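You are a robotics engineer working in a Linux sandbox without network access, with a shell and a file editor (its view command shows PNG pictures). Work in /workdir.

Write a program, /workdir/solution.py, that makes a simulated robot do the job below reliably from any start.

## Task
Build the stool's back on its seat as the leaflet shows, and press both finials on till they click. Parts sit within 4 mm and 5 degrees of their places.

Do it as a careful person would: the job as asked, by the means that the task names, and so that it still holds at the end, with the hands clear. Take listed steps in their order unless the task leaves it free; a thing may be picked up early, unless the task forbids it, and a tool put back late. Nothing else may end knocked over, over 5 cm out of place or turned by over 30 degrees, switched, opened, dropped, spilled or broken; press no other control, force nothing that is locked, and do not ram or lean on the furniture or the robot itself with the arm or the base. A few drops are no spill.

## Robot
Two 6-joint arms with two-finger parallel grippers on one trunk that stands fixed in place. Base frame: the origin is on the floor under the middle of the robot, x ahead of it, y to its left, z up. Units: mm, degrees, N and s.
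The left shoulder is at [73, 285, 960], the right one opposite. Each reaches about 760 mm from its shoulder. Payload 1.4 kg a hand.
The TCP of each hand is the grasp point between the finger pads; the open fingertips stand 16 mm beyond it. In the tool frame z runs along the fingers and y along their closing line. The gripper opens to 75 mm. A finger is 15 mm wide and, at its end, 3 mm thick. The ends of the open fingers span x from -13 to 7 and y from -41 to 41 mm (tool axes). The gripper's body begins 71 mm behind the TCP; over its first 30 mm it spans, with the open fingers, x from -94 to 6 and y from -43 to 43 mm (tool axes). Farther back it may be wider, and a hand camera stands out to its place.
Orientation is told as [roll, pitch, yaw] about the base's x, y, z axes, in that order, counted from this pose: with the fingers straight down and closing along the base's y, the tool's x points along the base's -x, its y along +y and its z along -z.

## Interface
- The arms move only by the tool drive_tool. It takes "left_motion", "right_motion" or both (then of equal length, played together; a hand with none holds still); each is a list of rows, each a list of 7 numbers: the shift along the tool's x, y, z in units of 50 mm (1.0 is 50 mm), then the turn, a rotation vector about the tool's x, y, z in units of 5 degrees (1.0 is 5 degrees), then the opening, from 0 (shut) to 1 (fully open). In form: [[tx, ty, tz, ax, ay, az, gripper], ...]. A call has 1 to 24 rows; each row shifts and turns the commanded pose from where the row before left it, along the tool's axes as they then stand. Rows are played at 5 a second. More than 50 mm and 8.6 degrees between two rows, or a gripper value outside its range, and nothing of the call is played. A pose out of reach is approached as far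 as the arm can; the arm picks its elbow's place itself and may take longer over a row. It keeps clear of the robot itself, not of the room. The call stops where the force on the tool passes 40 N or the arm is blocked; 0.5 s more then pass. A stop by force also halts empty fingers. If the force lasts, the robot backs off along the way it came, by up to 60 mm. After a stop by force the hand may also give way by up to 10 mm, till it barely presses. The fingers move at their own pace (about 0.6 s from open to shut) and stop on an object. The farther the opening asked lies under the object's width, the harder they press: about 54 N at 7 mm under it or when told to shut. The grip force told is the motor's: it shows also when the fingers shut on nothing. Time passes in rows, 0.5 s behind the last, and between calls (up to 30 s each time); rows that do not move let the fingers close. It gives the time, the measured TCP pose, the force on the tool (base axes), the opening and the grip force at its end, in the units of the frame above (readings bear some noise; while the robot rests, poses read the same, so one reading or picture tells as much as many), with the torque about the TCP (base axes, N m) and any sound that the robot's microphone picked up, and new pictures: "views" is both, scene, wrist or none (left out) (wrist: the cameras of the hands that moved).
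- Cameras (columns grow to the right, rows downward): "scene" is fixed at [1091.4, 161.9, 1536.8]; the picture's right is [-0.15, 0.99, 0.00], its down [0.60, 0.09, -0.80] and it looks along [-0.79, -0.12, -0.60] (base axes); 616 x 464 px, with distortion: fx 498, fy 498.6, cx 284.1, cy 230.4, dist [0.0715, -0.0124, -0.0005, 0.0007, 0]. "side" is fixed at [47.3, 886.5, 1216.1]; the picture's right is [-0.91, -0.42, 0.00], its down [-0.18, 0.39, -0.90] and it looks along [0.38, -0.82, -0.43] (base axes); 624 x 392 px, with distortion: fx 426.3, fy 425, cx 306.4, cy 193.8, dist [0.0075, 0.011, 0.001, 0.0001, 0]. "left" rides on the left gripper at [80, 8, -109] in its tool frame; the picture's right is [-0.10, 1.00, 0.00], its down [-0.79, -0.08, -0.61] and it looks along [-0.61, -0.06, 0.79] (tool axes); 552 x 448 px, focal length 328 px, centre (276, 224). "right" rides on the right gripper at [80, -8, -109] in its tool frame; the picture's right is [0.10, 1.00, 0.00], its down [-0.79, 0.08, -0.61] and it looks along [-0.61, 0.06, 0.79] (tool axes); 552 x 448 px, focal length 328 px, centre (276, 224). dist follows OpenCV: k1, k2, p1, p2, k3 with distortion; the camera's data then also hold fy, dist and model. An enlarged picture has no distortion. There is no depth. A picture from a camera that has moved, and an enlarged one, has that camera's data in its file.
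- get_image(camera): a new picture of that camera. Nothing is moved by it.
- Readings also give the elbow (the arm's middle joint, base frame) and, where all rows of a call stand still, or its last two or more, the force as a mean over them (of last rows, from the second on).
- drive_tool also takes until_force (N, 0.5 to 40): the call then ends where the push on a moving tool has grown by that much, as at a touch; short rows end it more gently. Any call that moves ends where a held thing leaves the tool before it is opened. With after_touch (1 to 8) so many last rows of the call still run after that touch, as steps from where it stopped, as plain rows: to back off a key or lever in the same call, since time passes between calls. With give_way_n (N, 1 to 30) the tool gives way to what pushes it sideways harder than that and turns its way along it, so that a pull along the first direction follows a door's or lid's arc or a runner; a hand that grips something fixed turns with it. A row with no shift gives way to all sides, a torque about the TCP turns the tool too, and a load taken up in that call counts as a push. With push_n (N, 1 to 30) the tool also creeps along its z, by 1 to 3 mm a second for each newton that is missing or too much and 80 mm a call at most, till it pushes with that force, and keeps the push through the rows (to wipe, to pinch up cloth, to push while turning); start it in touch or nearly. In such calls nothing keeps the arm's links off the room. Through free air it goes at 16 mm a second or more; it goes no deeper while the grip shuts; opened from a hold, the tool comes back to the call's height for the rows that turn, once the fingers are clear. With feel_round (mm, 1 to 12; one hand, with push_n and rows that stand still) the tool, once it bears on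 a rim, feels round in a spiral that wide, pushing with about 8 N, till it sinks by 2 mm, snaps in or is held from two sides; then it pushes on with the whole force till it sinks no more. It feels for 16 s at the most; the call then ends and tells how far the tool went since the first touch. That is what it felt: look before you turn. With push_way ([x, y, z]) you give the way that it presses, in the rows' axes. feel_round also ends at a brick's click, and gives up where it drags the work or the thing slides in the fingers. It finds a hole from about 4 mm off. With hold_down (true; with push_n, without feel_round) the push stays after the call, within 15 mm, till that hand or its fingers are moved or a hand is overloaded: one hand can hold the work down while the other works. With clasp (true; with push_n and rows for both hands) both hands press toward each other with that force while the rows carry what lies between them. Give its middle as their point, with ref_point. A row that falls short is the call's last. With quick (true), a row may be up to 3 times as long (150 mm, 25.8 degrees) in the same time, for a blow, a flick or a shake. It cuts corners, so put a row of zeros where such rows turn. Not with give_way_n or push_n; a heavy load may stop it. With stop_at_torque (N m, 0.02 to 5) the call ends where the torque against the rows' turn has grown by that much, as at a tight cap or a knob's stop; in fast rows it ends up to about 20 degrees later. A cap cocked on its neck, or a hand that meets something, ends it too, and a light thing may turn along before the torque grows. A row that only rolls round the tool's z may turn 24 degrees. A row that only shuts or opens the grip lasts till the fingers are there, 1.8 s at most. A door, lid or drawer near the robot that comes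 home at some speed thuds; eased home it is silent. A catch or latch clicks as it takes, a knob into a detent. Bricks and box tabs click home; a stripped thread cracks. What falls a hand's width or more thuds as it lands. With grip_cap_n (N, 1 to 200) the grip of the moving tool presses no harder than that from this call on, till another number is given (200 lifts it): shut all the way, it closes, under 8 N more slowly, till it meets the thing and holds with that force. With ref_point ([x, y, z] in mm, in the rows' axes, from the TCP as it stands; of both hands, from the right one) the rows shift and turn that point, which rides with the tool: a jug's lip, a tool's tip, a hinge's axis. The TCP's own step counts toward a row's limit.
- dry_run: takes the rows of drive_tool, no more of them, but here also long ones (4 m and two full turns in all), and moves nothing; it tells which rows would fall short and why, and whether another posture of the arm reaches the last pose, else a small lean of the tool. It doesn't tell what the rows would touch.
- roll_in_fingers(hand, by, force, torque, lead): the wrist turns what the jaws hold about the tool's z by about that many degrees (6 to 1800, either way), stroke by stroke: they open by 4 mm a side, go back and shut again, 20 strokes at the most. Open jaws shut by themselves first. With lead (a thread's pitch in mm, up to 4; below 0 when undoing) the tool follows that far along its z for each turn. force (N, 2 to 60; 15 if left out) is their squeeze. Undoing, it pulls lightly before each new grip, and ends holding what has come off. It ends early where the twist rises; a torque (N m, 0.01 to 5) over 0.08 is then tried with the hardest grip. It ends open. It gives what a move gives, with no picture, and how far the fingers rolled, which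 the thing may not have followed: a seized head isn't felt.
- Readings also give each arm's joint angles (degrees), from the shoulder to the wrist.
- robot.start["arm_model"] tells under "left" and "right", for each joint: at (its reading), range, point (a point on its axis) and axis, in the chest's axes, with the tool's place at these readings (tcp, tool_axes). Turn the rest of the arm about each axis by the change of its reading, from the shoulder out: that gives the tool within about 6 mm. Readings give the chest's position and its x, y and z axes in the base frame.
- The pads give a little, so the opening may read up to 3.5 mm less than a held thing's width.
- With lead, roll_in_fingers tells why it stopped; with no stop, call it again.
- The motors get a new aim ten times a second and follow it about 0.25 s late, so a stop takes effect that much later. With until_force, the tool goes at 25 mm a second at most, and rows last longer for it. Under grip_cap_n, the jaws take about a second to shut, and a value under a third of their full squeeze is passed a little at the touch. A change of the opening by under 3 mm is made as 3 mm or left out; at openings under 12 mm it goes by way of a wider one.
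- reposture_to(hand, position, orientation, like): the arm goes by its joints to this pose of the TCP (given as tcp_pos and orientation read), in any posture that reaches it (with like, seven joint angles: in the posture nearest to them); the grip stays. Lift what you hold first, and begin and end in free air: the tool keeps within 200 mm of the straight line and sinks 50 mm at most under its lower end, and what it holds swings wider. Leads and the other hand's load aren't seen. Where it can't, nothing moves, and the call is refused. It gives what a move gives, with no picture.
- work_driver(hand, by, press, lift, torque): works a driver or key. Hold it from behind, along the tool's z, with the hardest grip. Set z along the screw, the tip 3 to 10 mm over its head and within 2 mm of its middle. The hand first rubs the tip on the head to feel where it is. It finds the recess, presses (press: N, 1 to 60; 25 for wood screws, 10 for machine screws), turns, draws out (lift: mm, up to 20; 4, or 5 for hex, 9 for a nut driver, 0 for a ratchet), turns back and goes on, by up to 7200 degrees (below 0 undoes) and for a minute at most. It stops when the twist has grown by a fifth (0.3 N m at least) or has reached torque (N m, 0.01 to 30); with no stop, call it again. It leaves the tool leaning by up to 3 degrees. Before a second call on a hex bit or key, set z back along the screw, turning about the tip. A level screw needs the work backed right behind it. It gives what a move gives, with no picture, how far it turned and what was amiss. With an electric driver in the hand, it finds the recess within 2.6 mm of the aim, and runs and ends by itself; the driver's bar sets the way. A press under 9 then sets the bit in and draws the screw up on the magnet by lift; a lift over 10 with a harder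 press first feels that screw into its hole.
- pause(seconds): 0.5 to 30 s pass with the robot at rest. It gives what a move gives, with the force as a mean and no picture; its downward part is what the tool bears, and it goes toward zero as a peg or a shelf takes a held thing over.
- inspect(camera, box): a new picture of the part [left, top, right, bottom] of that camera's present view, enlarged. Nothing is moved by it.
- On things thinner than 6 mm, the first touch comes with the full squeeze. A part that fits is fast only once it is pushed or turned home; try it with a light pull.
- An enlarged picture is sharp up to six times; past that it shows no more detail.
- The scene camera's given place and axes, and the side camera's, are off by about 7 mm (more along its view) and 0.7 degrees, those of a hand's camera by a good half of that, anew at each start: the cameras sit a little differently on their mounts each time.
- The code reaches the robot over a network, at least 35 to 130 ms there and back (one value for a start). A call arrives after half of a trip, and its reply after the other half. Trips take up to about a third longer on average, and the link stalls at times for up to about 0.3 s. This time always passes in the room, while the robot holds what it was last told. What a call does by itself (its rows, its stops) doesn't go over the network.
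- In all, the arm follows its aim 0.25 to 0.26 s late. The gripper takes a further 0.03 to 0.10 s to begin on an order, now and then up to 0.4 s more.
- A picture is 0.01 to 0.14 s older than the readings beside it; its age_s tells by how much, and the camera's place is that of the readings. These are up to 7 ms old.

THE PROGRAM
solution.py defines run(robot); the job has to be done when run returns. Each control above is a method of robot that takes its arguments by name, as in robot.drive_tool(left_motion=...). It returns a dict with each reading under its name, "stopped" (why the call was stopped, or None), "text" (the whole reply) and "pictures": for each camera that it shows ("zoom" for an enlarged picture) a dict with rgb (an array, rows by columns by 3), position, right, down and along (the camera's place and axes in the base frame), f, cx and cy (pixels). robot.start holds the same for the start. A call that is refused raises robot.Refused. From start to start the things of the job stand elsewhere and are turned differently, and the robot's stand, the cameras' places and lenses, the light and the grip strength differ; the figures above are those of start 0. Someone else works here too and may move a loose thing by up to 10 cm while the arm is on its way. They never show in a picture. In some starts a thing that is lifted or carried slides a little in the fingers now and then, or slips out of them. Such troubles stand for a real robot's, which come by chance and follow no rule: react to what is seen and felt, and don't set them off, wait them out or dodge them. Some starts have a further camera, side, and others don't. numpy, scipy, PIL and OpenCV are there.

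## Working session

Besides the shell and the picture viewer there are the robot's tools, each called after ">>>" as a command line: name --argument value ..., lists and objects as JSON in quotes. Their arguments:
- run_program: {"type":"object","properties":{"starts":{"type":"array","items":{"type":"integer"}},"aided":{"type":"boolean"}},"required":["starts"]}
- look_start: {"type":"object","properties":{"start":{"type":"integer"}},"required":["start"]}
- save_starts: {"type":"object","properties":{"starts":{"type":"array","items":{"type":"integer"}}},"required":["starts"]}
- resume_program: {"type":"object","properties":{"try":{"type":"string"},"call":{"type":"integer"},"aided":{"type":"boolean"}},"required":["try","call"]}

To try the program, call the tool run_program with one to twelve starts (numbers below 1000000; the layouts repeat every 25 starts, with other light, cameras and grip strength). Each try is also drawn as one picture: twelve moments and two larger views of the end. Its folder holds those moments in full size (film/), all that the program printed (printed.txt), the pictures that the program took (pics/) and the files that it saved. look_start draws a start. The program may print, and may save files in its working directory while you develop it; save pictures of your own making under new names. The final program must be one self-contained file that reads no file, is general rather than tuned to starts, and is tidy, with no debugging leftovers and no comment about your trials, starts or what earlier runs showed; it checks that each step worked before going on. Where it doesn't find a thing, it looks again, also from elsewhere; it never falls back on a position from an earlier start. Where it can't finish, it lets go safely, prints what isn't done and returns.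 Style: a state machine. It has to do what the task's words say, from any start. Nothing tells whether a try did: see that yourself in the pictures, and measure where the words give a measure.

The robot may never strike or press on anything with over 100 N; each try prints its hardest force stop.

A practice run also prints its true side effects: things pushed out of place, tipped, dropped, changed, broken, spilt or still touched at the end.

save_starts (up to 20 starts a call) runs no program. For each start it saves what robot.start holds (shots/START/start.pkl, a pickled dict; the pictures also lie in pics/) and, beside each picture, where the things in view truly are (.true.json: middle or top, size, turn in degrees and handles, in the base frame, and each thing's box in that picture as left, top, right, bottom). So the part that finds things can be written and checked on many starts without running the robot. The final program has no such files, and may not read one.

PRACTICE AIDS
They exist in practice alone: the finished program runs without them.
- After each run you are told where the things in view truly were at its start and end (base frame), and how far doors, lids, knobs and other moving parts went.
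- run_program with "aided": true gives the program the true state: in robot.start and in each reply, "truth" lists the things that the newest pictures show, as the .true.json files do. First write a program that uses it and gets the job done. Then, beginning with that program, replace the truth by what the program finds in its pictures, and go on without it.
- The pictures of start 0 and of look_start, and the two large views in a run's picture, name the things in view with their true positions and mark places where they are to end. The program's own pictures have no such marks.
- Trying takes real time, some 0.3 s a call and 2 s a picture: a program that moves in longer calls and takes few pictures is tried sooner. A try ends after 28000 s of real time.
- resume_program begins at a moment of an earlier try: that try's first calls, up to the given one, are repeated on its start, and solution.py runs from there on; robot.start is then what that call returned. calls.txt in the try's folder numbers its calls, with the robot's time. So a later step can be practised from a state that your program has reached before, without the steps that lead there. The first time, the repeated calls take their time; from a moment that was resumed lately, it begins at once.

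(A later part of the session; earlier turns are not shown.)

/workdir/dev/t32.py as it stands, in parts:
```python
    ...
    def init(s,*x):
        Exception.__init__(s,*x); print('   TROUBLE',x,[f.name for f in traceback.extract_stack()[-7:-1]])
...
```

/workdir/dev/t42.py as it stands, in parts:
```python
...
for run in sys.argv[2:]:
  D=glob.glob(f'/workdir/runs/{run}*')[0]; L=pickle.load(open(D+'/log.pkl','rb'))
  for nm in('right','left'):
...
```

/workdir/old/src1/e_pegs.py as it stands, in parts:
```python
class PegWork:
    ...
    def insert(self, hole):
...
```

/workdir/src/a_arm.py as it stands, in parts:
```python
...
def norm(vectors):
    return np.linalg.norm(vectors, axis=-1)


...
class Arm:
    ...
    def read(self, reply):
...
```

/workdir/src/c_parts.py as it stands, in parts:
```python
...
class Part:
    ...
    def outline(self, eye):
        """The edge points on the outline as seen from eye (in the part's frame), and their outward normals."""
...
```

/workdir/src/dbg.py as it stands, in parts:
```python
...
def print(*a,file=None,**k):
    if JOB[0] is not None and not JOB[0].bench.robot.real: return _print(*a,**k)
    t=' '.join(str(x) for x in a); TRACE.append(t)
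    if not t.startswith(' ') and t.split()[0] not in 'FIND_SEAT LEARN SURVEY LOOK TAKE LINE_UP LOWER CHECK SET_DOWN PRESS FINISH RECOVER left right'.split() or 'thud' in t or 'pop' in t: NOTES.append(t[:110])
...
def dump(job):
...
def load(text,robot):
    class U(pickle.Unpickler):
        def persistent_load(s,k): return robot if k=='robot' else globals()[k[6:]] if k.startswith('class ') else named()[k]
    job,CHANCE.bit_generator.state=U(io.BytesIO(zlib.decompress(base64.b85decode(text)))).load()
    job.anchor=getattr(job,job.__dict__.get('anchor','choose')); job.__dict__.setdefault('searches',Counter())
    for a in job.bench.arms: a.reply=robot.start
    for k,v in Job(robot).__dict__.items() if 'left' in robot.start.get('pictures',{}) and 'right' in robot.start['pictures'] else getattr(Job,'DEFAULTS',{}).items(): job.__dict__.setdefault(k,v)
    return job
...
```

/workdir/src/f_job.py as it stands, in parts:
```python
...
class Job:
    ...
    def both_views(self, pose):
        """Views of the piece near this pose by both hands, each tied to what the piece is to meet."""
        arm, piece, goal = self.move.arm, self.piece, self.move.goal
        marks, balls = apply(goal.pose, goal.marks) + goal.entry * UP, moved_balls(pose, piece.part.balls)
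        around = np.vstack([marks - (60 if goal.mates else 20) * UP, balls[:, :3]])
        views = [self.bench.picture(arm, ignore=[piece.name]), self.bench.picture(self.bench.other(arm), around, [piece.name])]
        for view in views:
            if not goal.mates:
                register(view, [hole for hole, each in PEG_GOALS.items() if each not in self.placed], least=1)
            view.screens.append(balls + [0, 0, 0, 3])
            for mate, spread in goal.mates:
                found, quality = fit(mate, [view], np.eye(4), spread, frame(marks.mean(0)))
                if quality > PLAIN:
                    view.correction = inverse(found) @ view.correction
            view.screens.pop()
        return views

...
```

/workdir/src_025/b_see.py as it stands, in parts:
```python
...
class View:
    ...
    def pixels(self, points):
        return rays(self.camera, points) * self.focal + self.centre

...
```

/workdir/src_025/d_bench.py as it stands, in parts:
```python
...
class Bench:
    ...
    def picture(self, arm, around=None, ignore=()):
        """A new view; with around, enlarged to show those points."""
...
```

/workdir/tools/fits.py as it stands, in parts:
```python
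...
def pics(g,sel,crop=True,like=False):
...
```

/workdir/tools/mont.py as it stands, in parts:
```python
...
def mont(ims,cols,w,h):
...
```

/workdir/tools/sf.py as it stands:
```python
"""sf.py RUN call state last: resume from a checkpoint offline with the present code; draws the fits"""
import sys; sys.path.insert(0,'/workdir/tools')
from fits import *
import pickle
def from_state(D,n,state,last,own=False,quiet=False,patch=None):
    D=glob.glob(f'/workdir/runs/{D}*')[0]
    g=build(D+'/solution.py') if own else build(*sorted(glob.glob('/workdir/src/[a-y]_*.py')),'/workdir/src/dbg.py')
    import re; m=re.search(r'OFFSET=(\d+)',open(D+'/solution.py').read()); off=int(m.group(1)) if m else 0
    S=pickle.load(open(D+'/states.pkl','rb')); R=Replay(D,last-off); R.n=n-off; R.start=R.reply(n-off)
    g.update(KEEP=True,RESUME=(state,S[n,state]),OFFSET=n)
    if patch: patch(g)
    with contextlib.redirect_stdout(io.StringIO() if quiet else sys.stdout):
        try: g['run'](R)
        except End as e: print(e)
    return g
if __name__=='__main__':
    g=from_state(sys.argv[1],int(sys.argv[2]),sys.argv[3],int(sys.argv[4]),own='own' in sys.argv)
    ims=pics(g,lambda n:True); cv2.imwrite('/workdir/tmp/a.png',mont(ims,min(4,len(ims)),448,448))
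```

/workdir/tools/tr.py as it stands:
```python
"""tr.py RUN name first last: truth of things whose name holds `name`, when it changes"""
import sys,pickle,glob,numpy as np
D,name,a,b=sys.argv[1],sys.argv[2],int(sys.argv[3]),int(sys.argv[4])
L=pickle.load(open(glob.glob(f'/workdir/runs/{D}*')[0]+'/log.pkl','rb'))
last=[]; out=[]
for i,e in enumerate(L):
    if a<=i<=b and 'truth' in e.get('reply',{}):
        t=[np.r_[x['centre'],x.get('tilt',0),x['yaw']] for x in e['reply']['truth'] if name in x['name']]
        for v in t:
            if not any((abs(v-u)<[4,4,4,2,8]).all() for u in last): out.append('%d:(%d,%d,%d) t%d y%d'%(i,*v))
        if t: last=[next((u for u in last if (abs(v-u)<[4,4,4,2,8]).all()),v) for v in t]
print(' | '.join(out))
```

View /workdir/tmp/a.png

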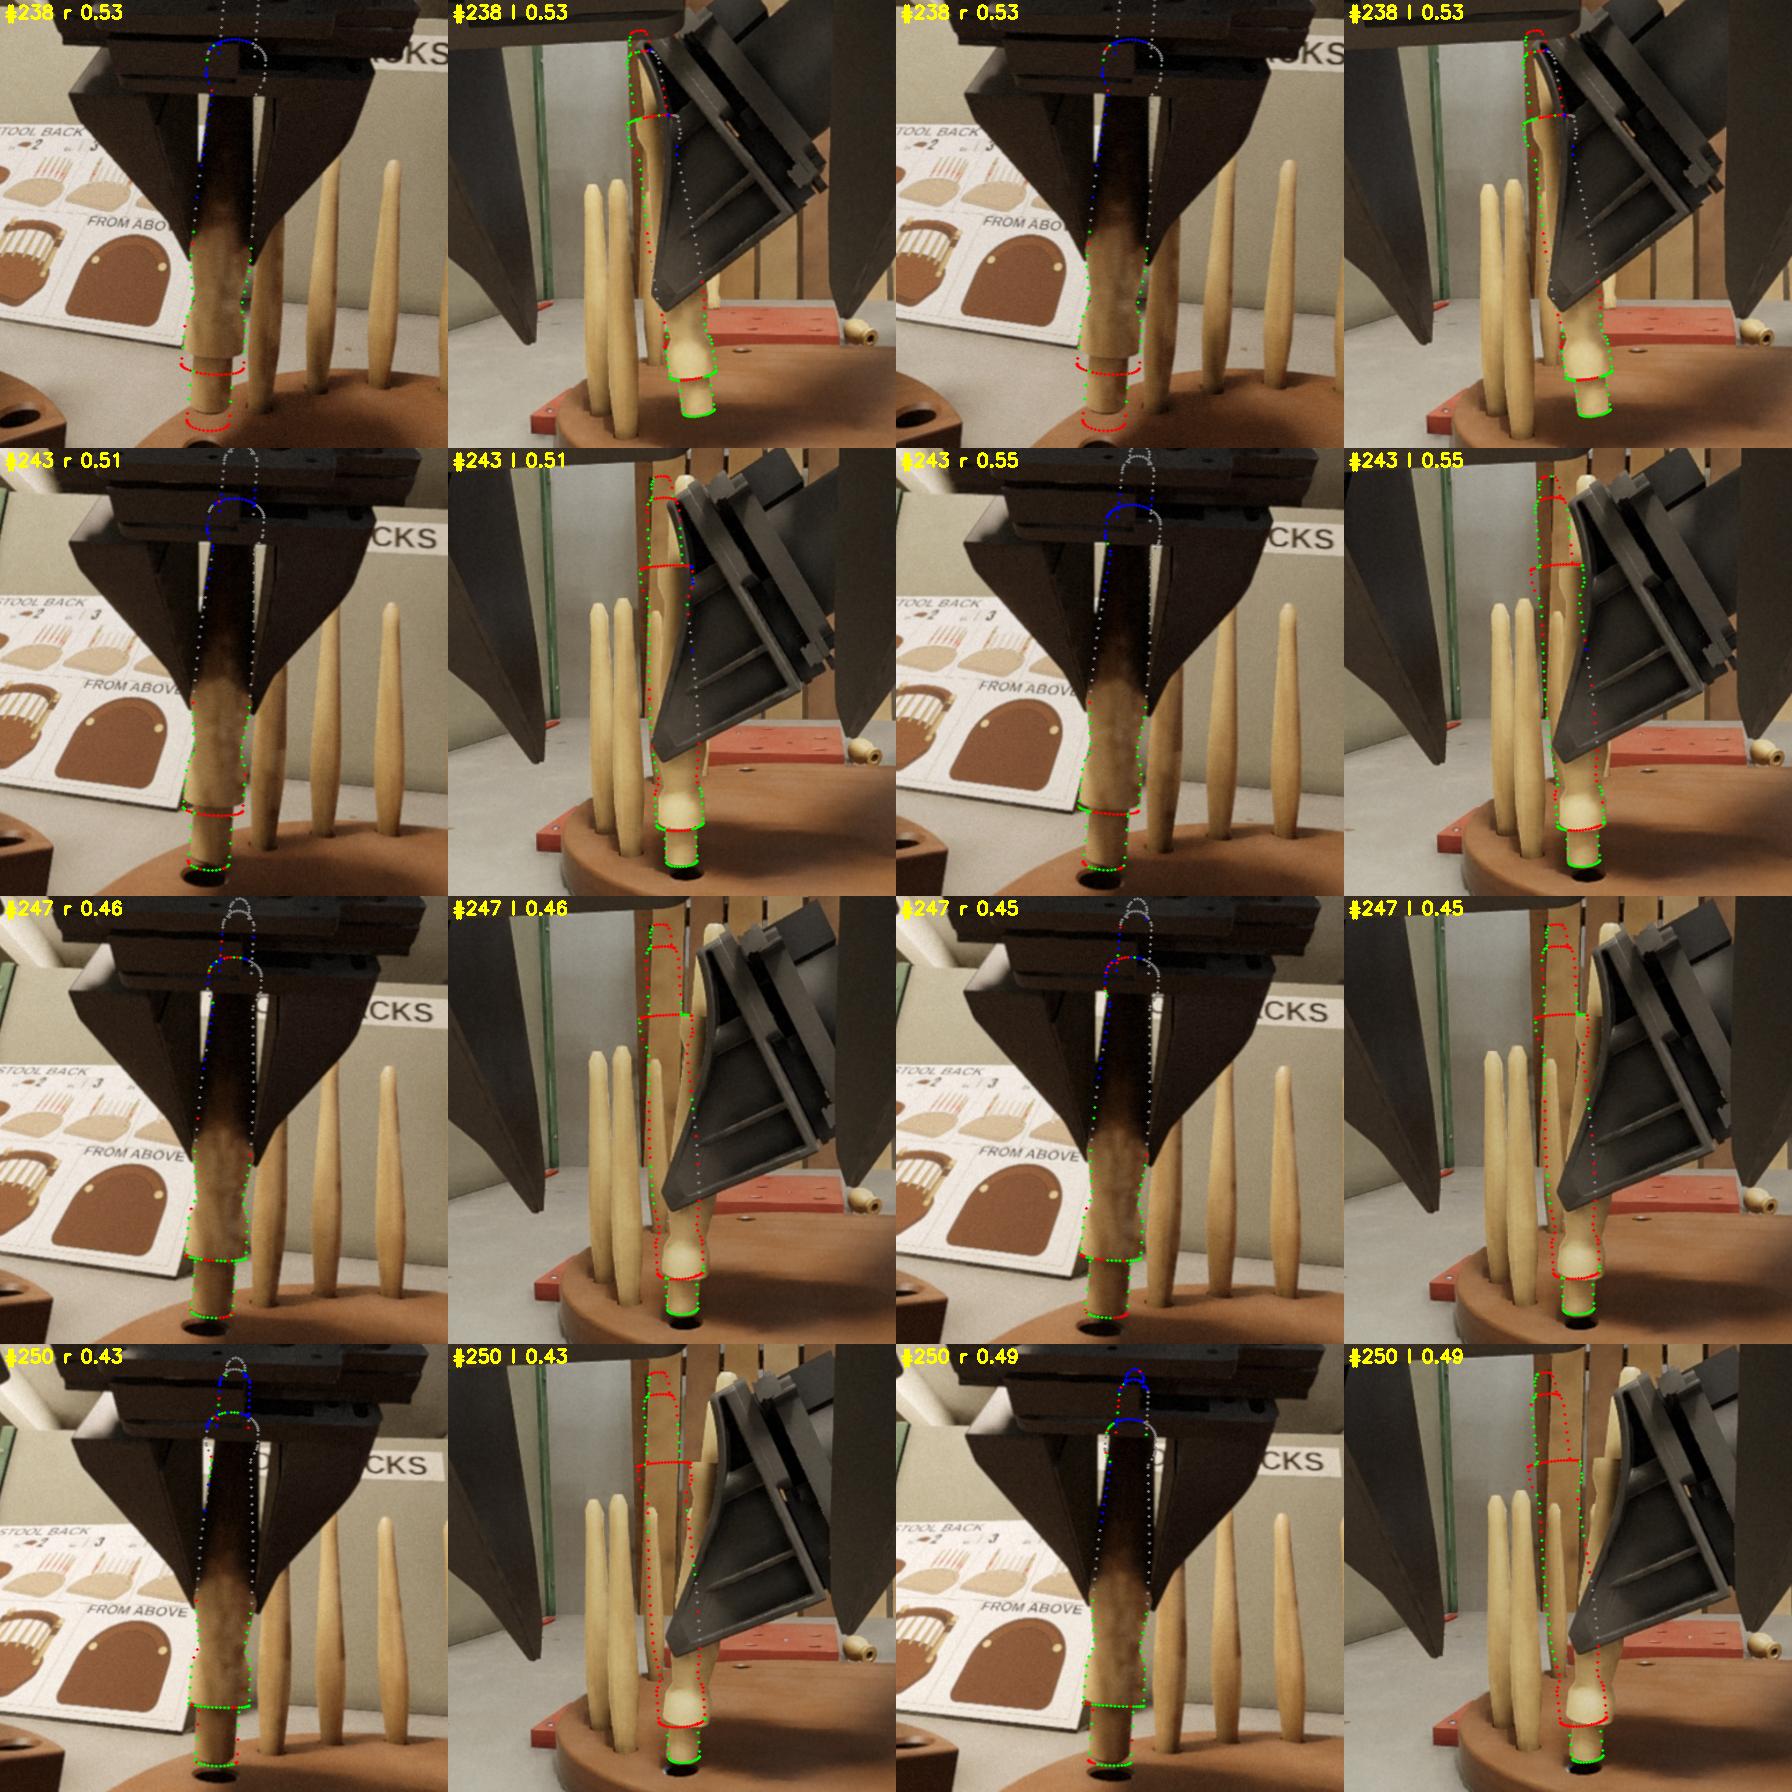

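```bash
cd /workdir && rm -f tmp/a.png; cat > dev/t46.py <<'E'
import sys; sys.path.insert(0,'/workdir/tools')
from sf import *
ims=[]
for D,n,last in [('026_start8',283,294),('026_start8',299,309),('026_start15',259,275),('026_start15',280,294)]:
    REG=[]
    def patch(g):
        r=g['register']
        def reg(view,holes=range(8),least=2):
            before=view.pixels(g['HOLES'][:1]); out=r(view,holes,least); REG.append((view.arm.robot.n,view.arm.name[0],out,(view.pixels(g['HOLES'][:1])-before).round(1))); return out
        g['register']=reg
    g=from_state(D,n,'line_up',last,own=True,quiet=True,patch=patch)
    print(D,REG)
    part,views,pose,r,k,cams,shown=g['FITS'][-1]
    for v,cam in zip(views,cams):
        H=g['HOLES'][0]; ring=H+9*g['heading'](np.arange(0,360,15))
        p,nr=part.outline(g['place'](g['inverse'](r[0])@cam))
        px=lambda P:g['rays'](cam,P)*v.focal+v.centre
        c=px(H[None]+[0,0,10])[0]; s=75*v.focal/np.linalg.norm(H-cam[:3,3]); kk=448/s
        M=np.array([[kk,0,224-kk*c[0]],[0,kk,224-kk*c[1]]]); im=cv2.warpAffine(np.ascontiguousarray(v.rgb[:,:,::-1]),M,(448,448),flags=cv2.INTER_CUBIC)
        for P,col in((ring,(255,255,0)),(g['apply'](r[0],p),(0,255,0))):
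            for x in px(P)@M[:,:2].T+M[:,2]: cv2.circle(im,tuple((x*16).clip(-1e5,1e5).astype(int).tolist()),16,col,-1,cv2.LINE_AA,4)
        ims.append((im[::-1,::-1].copy(),'%s #%d %s'%(D[9:],k,v.arm.name[0])))
cv2.imwrite('tmp/a.png',mont(ims,4,448,448))
E
python dev/t46.py;  python tools/tr.py 026_start8 seat 1 400; python tools/tr.py 026_start15 seat 1 400
```

```text
026_start8 [(289, 'r', [], array([[0., 0.]])), (289, 'l', [], array([[0., 0.]])), (294, 'r', [], array([[0., 0.]])), (294, 'l', [], array([[0., 0.]]))]
026_start8 [(305, 'r', [], array([[0., 0.]])), (305, 'l', [], array([[0., 0.]])), (309, 'r', [], array([[0., 0.]])), (309, 'l', [], array([[0., 0.]]))]
026_start15 [(265, 'r', [], array([[0., 0.]])), (265, 'l', [np.int64(0)], array([[-2.5,  2.7]])), (270, 'r', [], array([[0., 0.]])), (270, 'l', [], array([[0., 0.]])), (275, 'r', [], array([[0., 0.]])), (275, 'l', [], array([[0., 0.]]))]
026_start15 [(286, 'r', [], array([[0., 0.]])), (286, 'l', [], array([[0., 0.]])), (291, 'r', [], array([[0., 0.]])), (291, 'l', [], array([[0., 0.]]))]
1:(508,-50,754) t0 y-90 | 297:(504,-51,754) t0 y-91
1:(408,-50,754) t0 y-90
```

View /workdir/tmp/a.png

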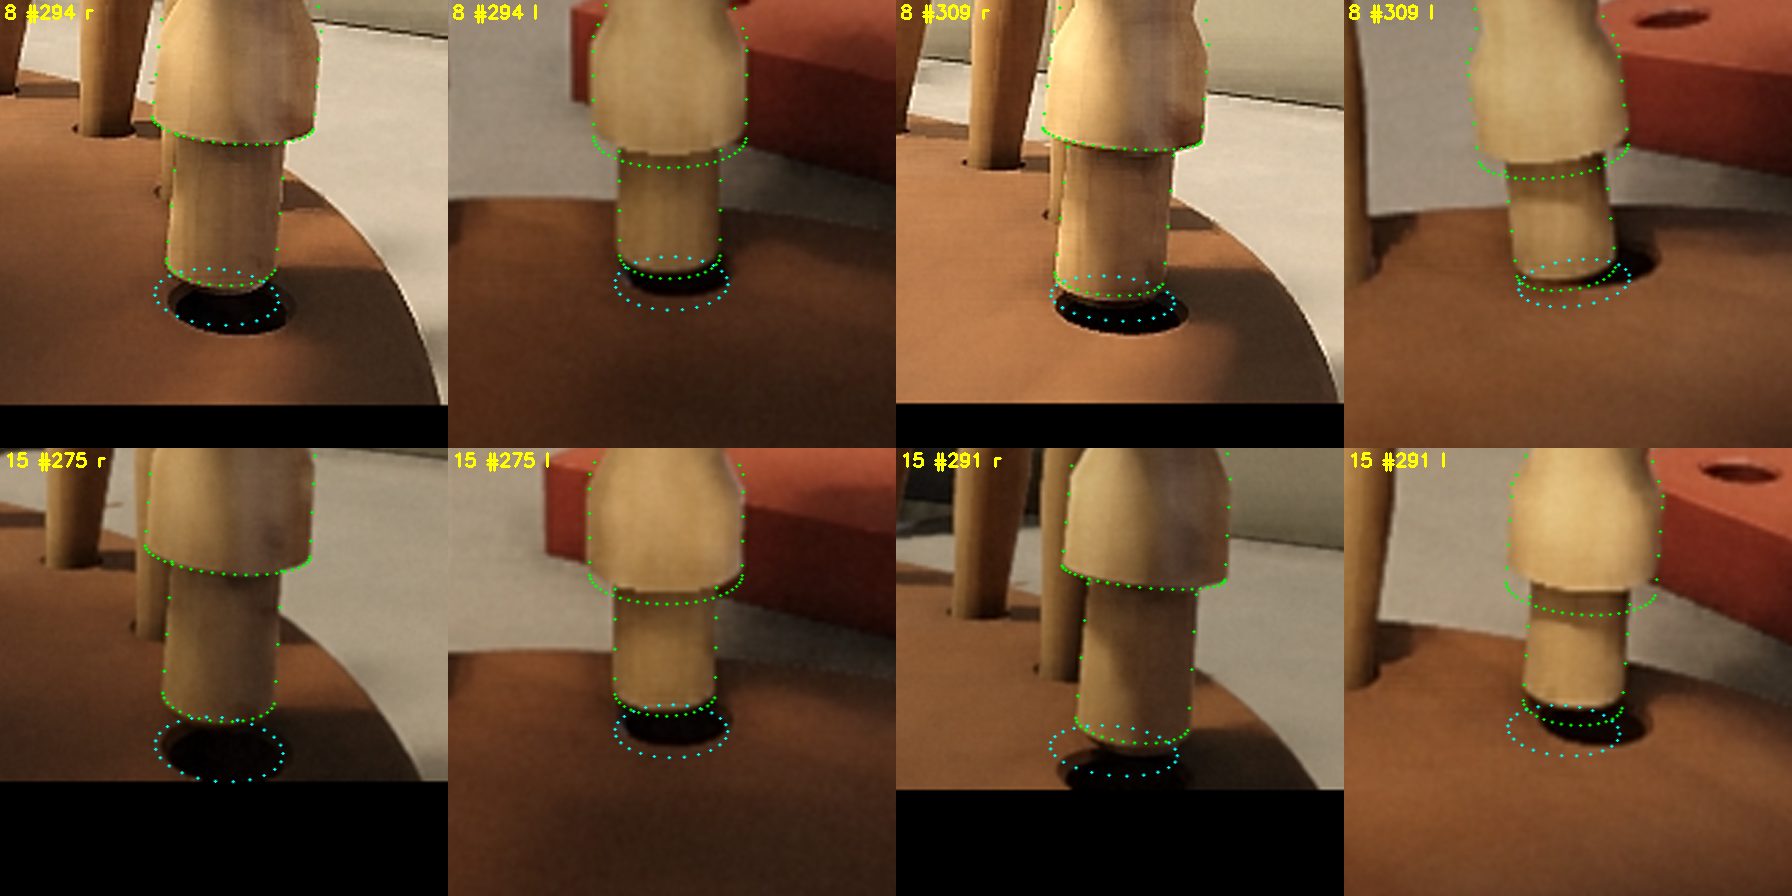

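```bash
cd /workdir && rm -f tmp/a.png; for s in 8 15 21; do grep -A4 -E "^(LOOK|SET_DOWN)" runs/026_start$s/trace.txt | grep -E "^LOOK|fit post.* (rr|ll|r|l) |release|not where" | cut -c1-140 | tail -12; done; cat > dev/t47.py <<'E'
import sys; sys.path.insert(0,'/workdir/tools')
from sf import *
ims=[]
for D,n,last in [('026_start21',262,268)]+[tuple(a.split(',')) for a in sys.argv[1:]]:
    g=from_state(D,int(n),'look',int(last),own=True,quiet=True)
    views=g['FITS'][0][1]
    for v in views:
        ims.append((np.ascontiguousarray(v.rgb[::-1,::-1,::-1]),D)); 
    ims+=pics(g,lambda n:True)[:2]; ims+=pics(g,lambda n:True,like=True)[:2]
cv2.imwrite('tmp/a.png',mont(ims,6,330,330))
E
grep -E "^LOOK" runs/026_start8/trace.txt runs/026_start15/trace.txt
```

```text
LOOK #76 t=163 
LOOK #91 t=214 
   release: off [-1.   4.7  1.1] lean 89.5@80 yaw 31.5 F [1.4 0.6 3.7] w 23.8
LOOK #352 t=767 
   fit post #358 rr [ -55.  -147.6   13.7] moved [ 4.7  4.5 -4.5] lean 93.6@78 yaw -100.7 q 0.57
   fit post #358 rr [-30.6  22.6  20.7] moved [ -5.3 -20.5   5.2] lean 92.1@-98 yaw 80.8 q 0.49
   fit post #361 r [ -58.9 -150.4    8.3] moved [-6.1 -1.1  1.4] lean 88.8@80 yaw 83.4 q 0.80
   release: off [-2.2  3.  -2.6] lean 89.5@20 yaw 44.8 F [-6.1 -2.5  2.6] w 23.8
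LOOK #420 t=918 
   fit post #426 rr [-132.5  -89.1   12.6] moved [ 1.1 -1.2  3. ] lean 88.6@19 yaw 19.7 q 0.51
   fit post #426 rr [ 54.5 -16.  -31.9] moved [  6.1   0.6 -20. ] lean 76.0@-156 yaw -158.3 q 0.61
the post is not where it was
   fit post #435 rr [ 54.2 -16.1   2.4] moved [ 3.1 -0.1 -3.6] lean 86.5@-156 yaw -158.4 q 0.50
   fit post #438 r [-135.8  -92.4   11. ] moved [-1.9 -0.2  1.3] lean 89.1@20 yaw 8.3 q 0.80
   release: off [ 0.7 -0.3 -0.7] lean 89.8@19 yaw 75.6 F [-1.1 -1.3  4. ] w 23.8
LOOK #479 t=1061 
   fit post #485 rr [-135.6  -91.1   13.9] moved [-2.3 -2.2  2.2] lean 89.8@19 yaw 20.0 q 0.55
   fit post #485 rr [ 55.4 -15.4   6.6] moved [ 4.2  0.6 -1. ] lean 87.5@-156 yaw -158.4 q 0.48
   fit post #491 l [ 51.9 -19.    4.9] moved [ 0.6 -1.3  1.4] lean 86.8@-158 yaw -161.7 q 0.49
LOOK #492 t=1091 
   fit post #501 rr [ 63.2 -26.1  -8.3] moved [10.7 -3.9 -6.4] lean 83.8@-160 yaw -160.4 q 0.50
   fit post #501 rr [-131.7  -89.1   14. ] moved [ 2.3 -0.6  4.1] lean 90.6@19 yaw -138.1 q 0.59
   fit post #504 r [-136.6  -90.9   14.8] moved [-5.  -1.7  1.1] lean 90.4@19 yaw -121.7 q 0.77
   release: off [ 1.5  1.1 -0.5] lean 89.4@19 yaw 28.1 F [-0.1 -0.6  3.1] w 23.8
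LOOK #144 t=311 
   release: off [-1.5 -0.7 -5.1] lean 89.9@20 yaw -59.3 F [-3.5 -2.5  1.4] w 23.9
LOOK #262 t=562 
   fit post #268 rr [-144.8  -90.    12.1] moved [-9.6 -7.1  0.3] lean 89.9@16 yaw 18.2 q 0.47
   fit post #268 rr [ 52.9 -30.1  -3. ] moved [ -1.1  -6.6 -17.9] lean 91.7@-161 yaw 19.3 q 0.58
the post is not where it was
runs/026_start8/trace.txt:LOOK #76 t=163 
runs/026_start8/trace.txt:LOOK #91 t=214 
runs/026_start8/trace.txt:LOOK #352 t=767 
runs/026_start8/trace.txt:LOOK #420 t=918 
runs/026_start15/trace.txt:LOOK #317 t=692 
runs/026_start15/trace.txt:LOOK #375 t=826 
runs/026_start15/trace.txt:LOOK #429 t=951 
runs/026_start15/trace.txt:LOOK #479 t=1061 
runs/026_start15/trace.txt:LOOK #492 t=1091 
```

```bash
cd /workdir && rm -f tmp/a.png; python dev/t47.py 026_start8,352,358 026_start8,420,426 026_start15,317,323 026_start15,479,485
```

```text
(no output)
```

View /workdir/tmp/a.png

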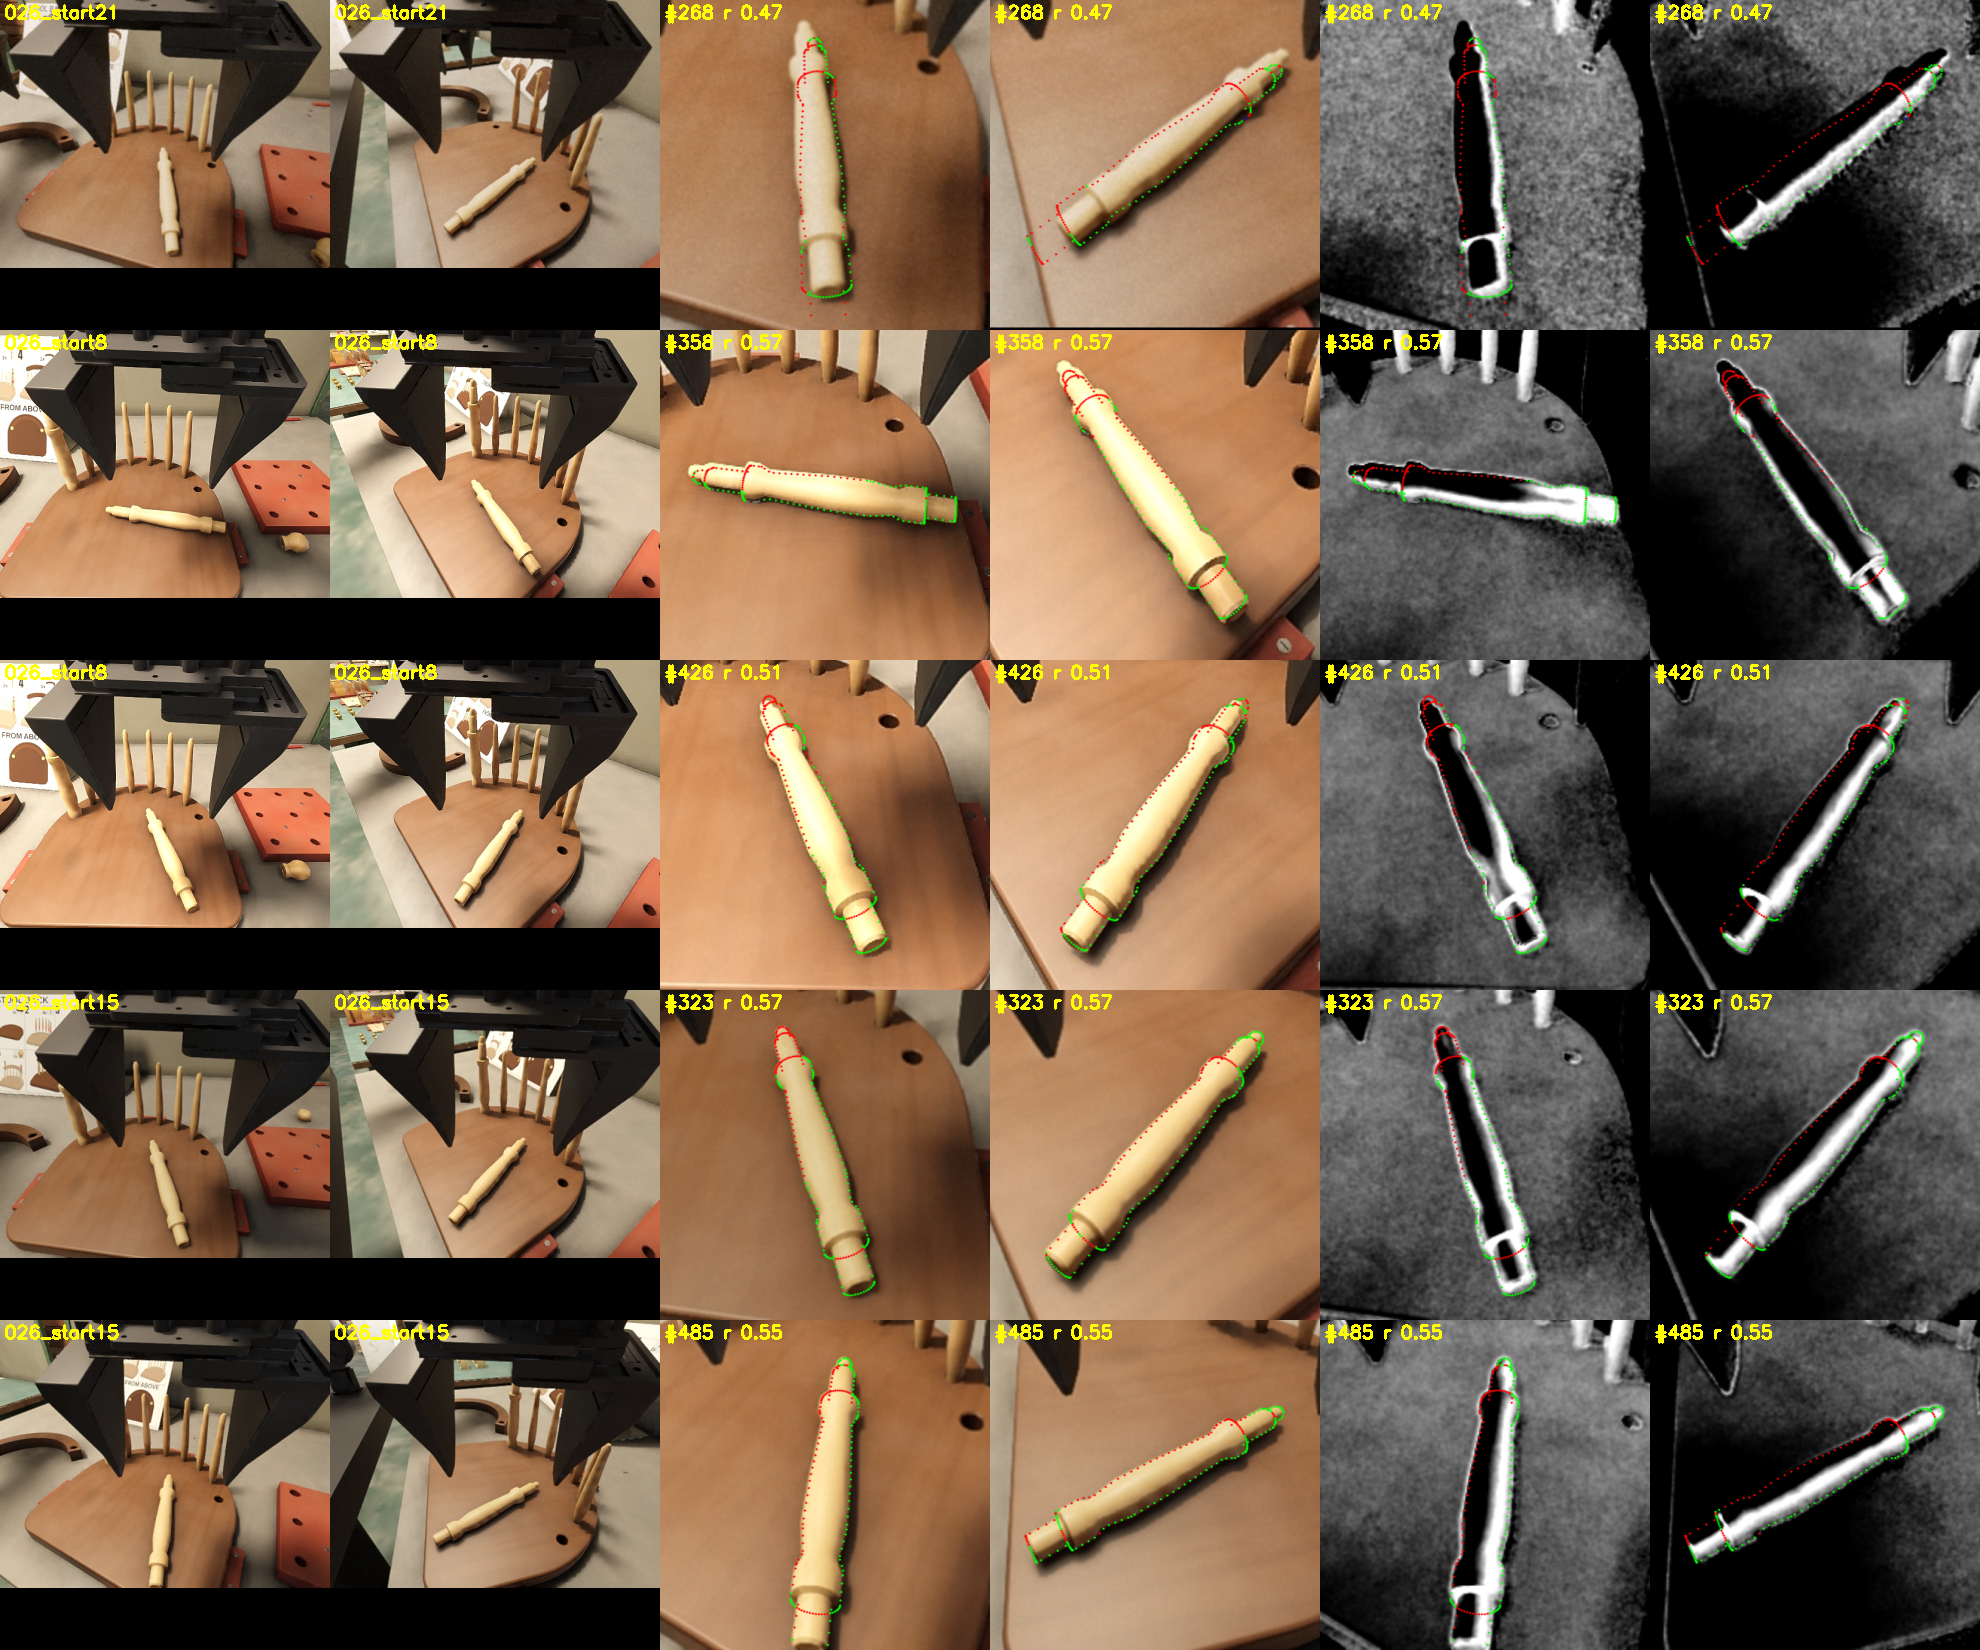

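```bash
cd /workdir && cat dev/t38.py | head -60; cat dev/t44.py | head -50; ls -la tmp/*.pkl
```

```text
import sys; sys.path.insert(0,'/workdir/tools')
from rp import *
g=build(*sorted(glob.glob('src/[a-y]_*.py')),*(['dev/fin.py'] if 'def match_postures' not in open('src/c_parts.py').read() else [])); globals().update({k:v for k,v in g.items() if not k.startswith('__')})
class A: pass
class V(View):
    def __init__(s,d):
        s.__dict__.update({k:d[k] for k in('rgb','focal','centre','screens','ignore')}); s.cam=d['camera']; s.correction=np.eye(4); s.arm=A(); s.arm.white=d['white']; s.arm.name=d['name']; s.space=Space([]); s.space.boxes=d['boxes']; s.space.things=d['things']
    camera=property(lambda s:s.correction@s.cam)
def data():
    for f in 'AB': yield from pickle.load(open(f'tmp/fin{f}.pkl','rb'))
def crop(v,pose,label,size=170):
    c=v.pixels(at(pose,FINIAL.middle)[None])[0]; k=size/(62*v.focal/norm(place(v.camera)-at(pose,FINIAL.middle))); M=np.array([[k,0,size/2-k*c[0]],[0,k,size/2-k*c[1]]])
    im=cv2.warpAffine(np.ascontiguousarray(v.rgb[:,:,::-1]),M,(size,size))
    p,_=FINIAL.outline(place(inverse(pose)@v.camera))
    for x in v.pixels(apply(pose,p))@M[:,:2].T+M[:,2]: cv2.circle(im,tuple((x*16).astype(int).tolist()),8,(0,255,0),-1,cv2.LINE_AA,4)
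    im=im[::-1,::-1].copy(); cv2.putText(im,label,(2,12),0,.4,(0,255,255),1); return im,''
if __name__=='__main__':
    ims=[]; t0=time.time(); n=0
    for i,d in enumerate(data()):
        if d['state']!=sys.argv[1]: continue
        v=V(d['views'][0]); m=at(d['fit'][0],FINIAL.middle); s,mid=match_postures(v,m,16); n+=1
        L=lean(POSTURES); pr=np.where((L<1)|(abs(L-79)<1),0,np.where(L>79,-25,-80)) if d['state']!='fit_in' else 0*L
        k=(s+pr).argmax(); pose=frame(mid[k])@POSTURES[k]@frame(-FINIAL.middle)
        ang=np.degrees(np.arccos(np.clip(POSTURES[:,:3,2]@POSTURES[k,:3,2],-1,1))); margin=(s+pr)[k]-(s+pr)[ang>40].max()
        old=np.degrees(np.arccos(np.clip(d['fit'][0][:3,2]@pose[:3,2],-1,1)))
        bad=d['tilt'] is not None and abs(d['tilt']-L[k])>20
        if bad or old>22 or margin<15: ims.append(crop(v,pose,'%d %s t%s L%d s%d m%d o%d'%(i,'BAD'*int(bad),d['tilt'],L[k],s[k],margin,old),200))
    print(n,len(ims),(time.time()-t0)/n)
    cv2.imwrite('tmp/a.png',mont(ims[:48],8,200,200))
import sys; sys.path.insert(0,'/workdir/dev')
from t38 import *
ims=[]; Q=[]; t0=time.time()
for i,d in enumerate(data()):
    if d['state']!=sys.argv[1]: continue
    V_=[V(x) for x in d['views']]
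    if d['state']=='fit_in':
        if d['tilt'] is None or d['tilt']>10: continue
        out=[]
        for tint in('pale','glossy'):
            FINIAL.tint=tint; p,q=fit(FINIAL,V_,d['pose'],[3.7,3.7,3.7,4,4,0]); out.append('%s %s l%.0f q%.2f'%(tint,at(p,FINIAL.middle).round(1),lean(p),q))
        print(i,d['run'],*out); continue
    p,q=fit_finial(V_,d['pose'],20); Q.append((i,round(q,2),round(d['fit'][1],2)))
    bad=d['tilt'] is not None and abs(d['tilt']-lean(p))>20; old=np.degrees(np.arccos(np.clip(d['fit'][0][:3,2]@p[:3,2],-1,1)))
    if bad or q<0.7 or (old>30 and d['state']=='take'): ims.append(crop(V_[0],p,'%d %s t%s L%d q%.2f o%d'%(i,'BAD'*int(bad),d['tilt'],lean(p),q,old),200))
if Q: print(np.percentile([q for _,q,_ in Q],[10,25,50,75]),np.percentile([q for _,_,q in Q],[10,25,50,75]),(time.time()-t0)/len(Q)); cv2.imwrite(f'tmp/{sys.argv[1]}.png',mont(ims[:48],8,200,200))
-rw-r--r-- 1 agent agent 94011145 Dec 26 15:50 tmp/finA.pkl
-rw-r--r-- 1 agent agent 37607546 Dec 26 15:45 tmp/finB.pkl
-rw-r--r-- 1 agent agent 80921149 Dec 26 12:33 tmp/finial_views.pkl
```

```bash
cd /workdir && cat > dev/t48.py <<'E'
"""records the views of peg fits: t48.py OUT state runs..."""
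import sys; sys.path.insert(0,'/workdir/tools')
from sf import *
out=[]
for D in sys.argv[3:]:
    P=glob.glob(f'/workdir/runs/{D}')[0]; S=pickle.load(open(P+'/states.pkl','rb')); keys=sorted(S); L=pickle.load(open(P+'/log.pkl','rb'))
    tr=open(P+'/trace.txt').read().split('\n')
    for n,state in keys:
        if state not in sys.argv[2].split(','): continue
        def patch(g):
            V=g['View']; init=V.__init__
            def new(s,arm,picture,*a,**k): init(s,arm,picture,*a,**k); s.file=picture['file']; s.reg=None
            V.__init__=new
            r=g['register']
            def reg(view,holes=range(8),least=2): view.reg=r(view,holes,least); return view.reg
            g['register']=reg
            f=g['fit']
            def fit(part,views,pose,spread,about=None,rounds=20):
                job=g['JOB'][0]
                if job.piece.part.name not in('spindle','post'): raise End('other')
                res=f(part,views,pose,spread,about,rounds); k=views[0].arm.robot.n
                if part.name!='group' and not(out and out[-1]['run']==D and out[-1]['n']==k):
                    out.append(dict(run=D,state=state,first=n,n=k,part=part.name,goal=job.move.goal.name if job.move else None,pose=pose,spread=spread,about=about,fit=res,truth=L[k]['reply'].get('truth',[])+L[k-1]['reply'].get('truth',[]),
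                        tcp=job.move.arm.pose if job.move else None,placed=[x.name for x in job.placed],
                        views=[dict(file=v.file,focal=v.focal,centre=v.centre,screens=list(v.screens),ignore=v.ignore,camera=v.camera,white=v.arm.white,name=v.arm.name,boxes=dict(v.space.boxes),things=dict(v.space.things),reg=v.reg) for v in views]))
                return res
            g['fit']=fit
            seen=[]
            def stop(job,name): seen.append(name); return len(seen)>1 or job.piece.part.name not in('spindle','post')
            g['STOP_AT']=stop
        from_state(D,n,state,10**6,own=True,quiet=True,patch=patch)
        if state in('line_up','fit_in') and out and out[-1]['run']==D and out[-1]['first']==n:
            i=[j for j,l in enumerate(tr) if l.startswith('LOWER #%d '%out[-1]['n'])]
            if i: out[-1]['sink']=tr[i[0]+1]
    print(D,len(out),flush=True)
pickle.dump(out,open(sys.argv[1],'wb'))
E
export OMP_NUM_THREADS=1; (python dev/t48.py tmp/pegA.pkl line_up,check,look 026_start{8,10,12,15,17,21} > tmp/k1.txt 2>&1 & python dev/t48.py tmp/pegB.pkl line_up,check,look 026_start{22,23,24,36,43,44} > tmp/k2.txt 2>&1; wait); tail -n 7 tmp/k1.txt tmp/k2.txt
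```

```text
==> tmp/k1.txt <==
026_start8 44
026_start10 71
026_start12 100
026_start15 148
026_start17 177
026_start21 206

==> tmp/k2.txt <==
026_start22 30
026_start23 60
026_start24 90
026_start36 120
026_start43 147
026_start44 174
```

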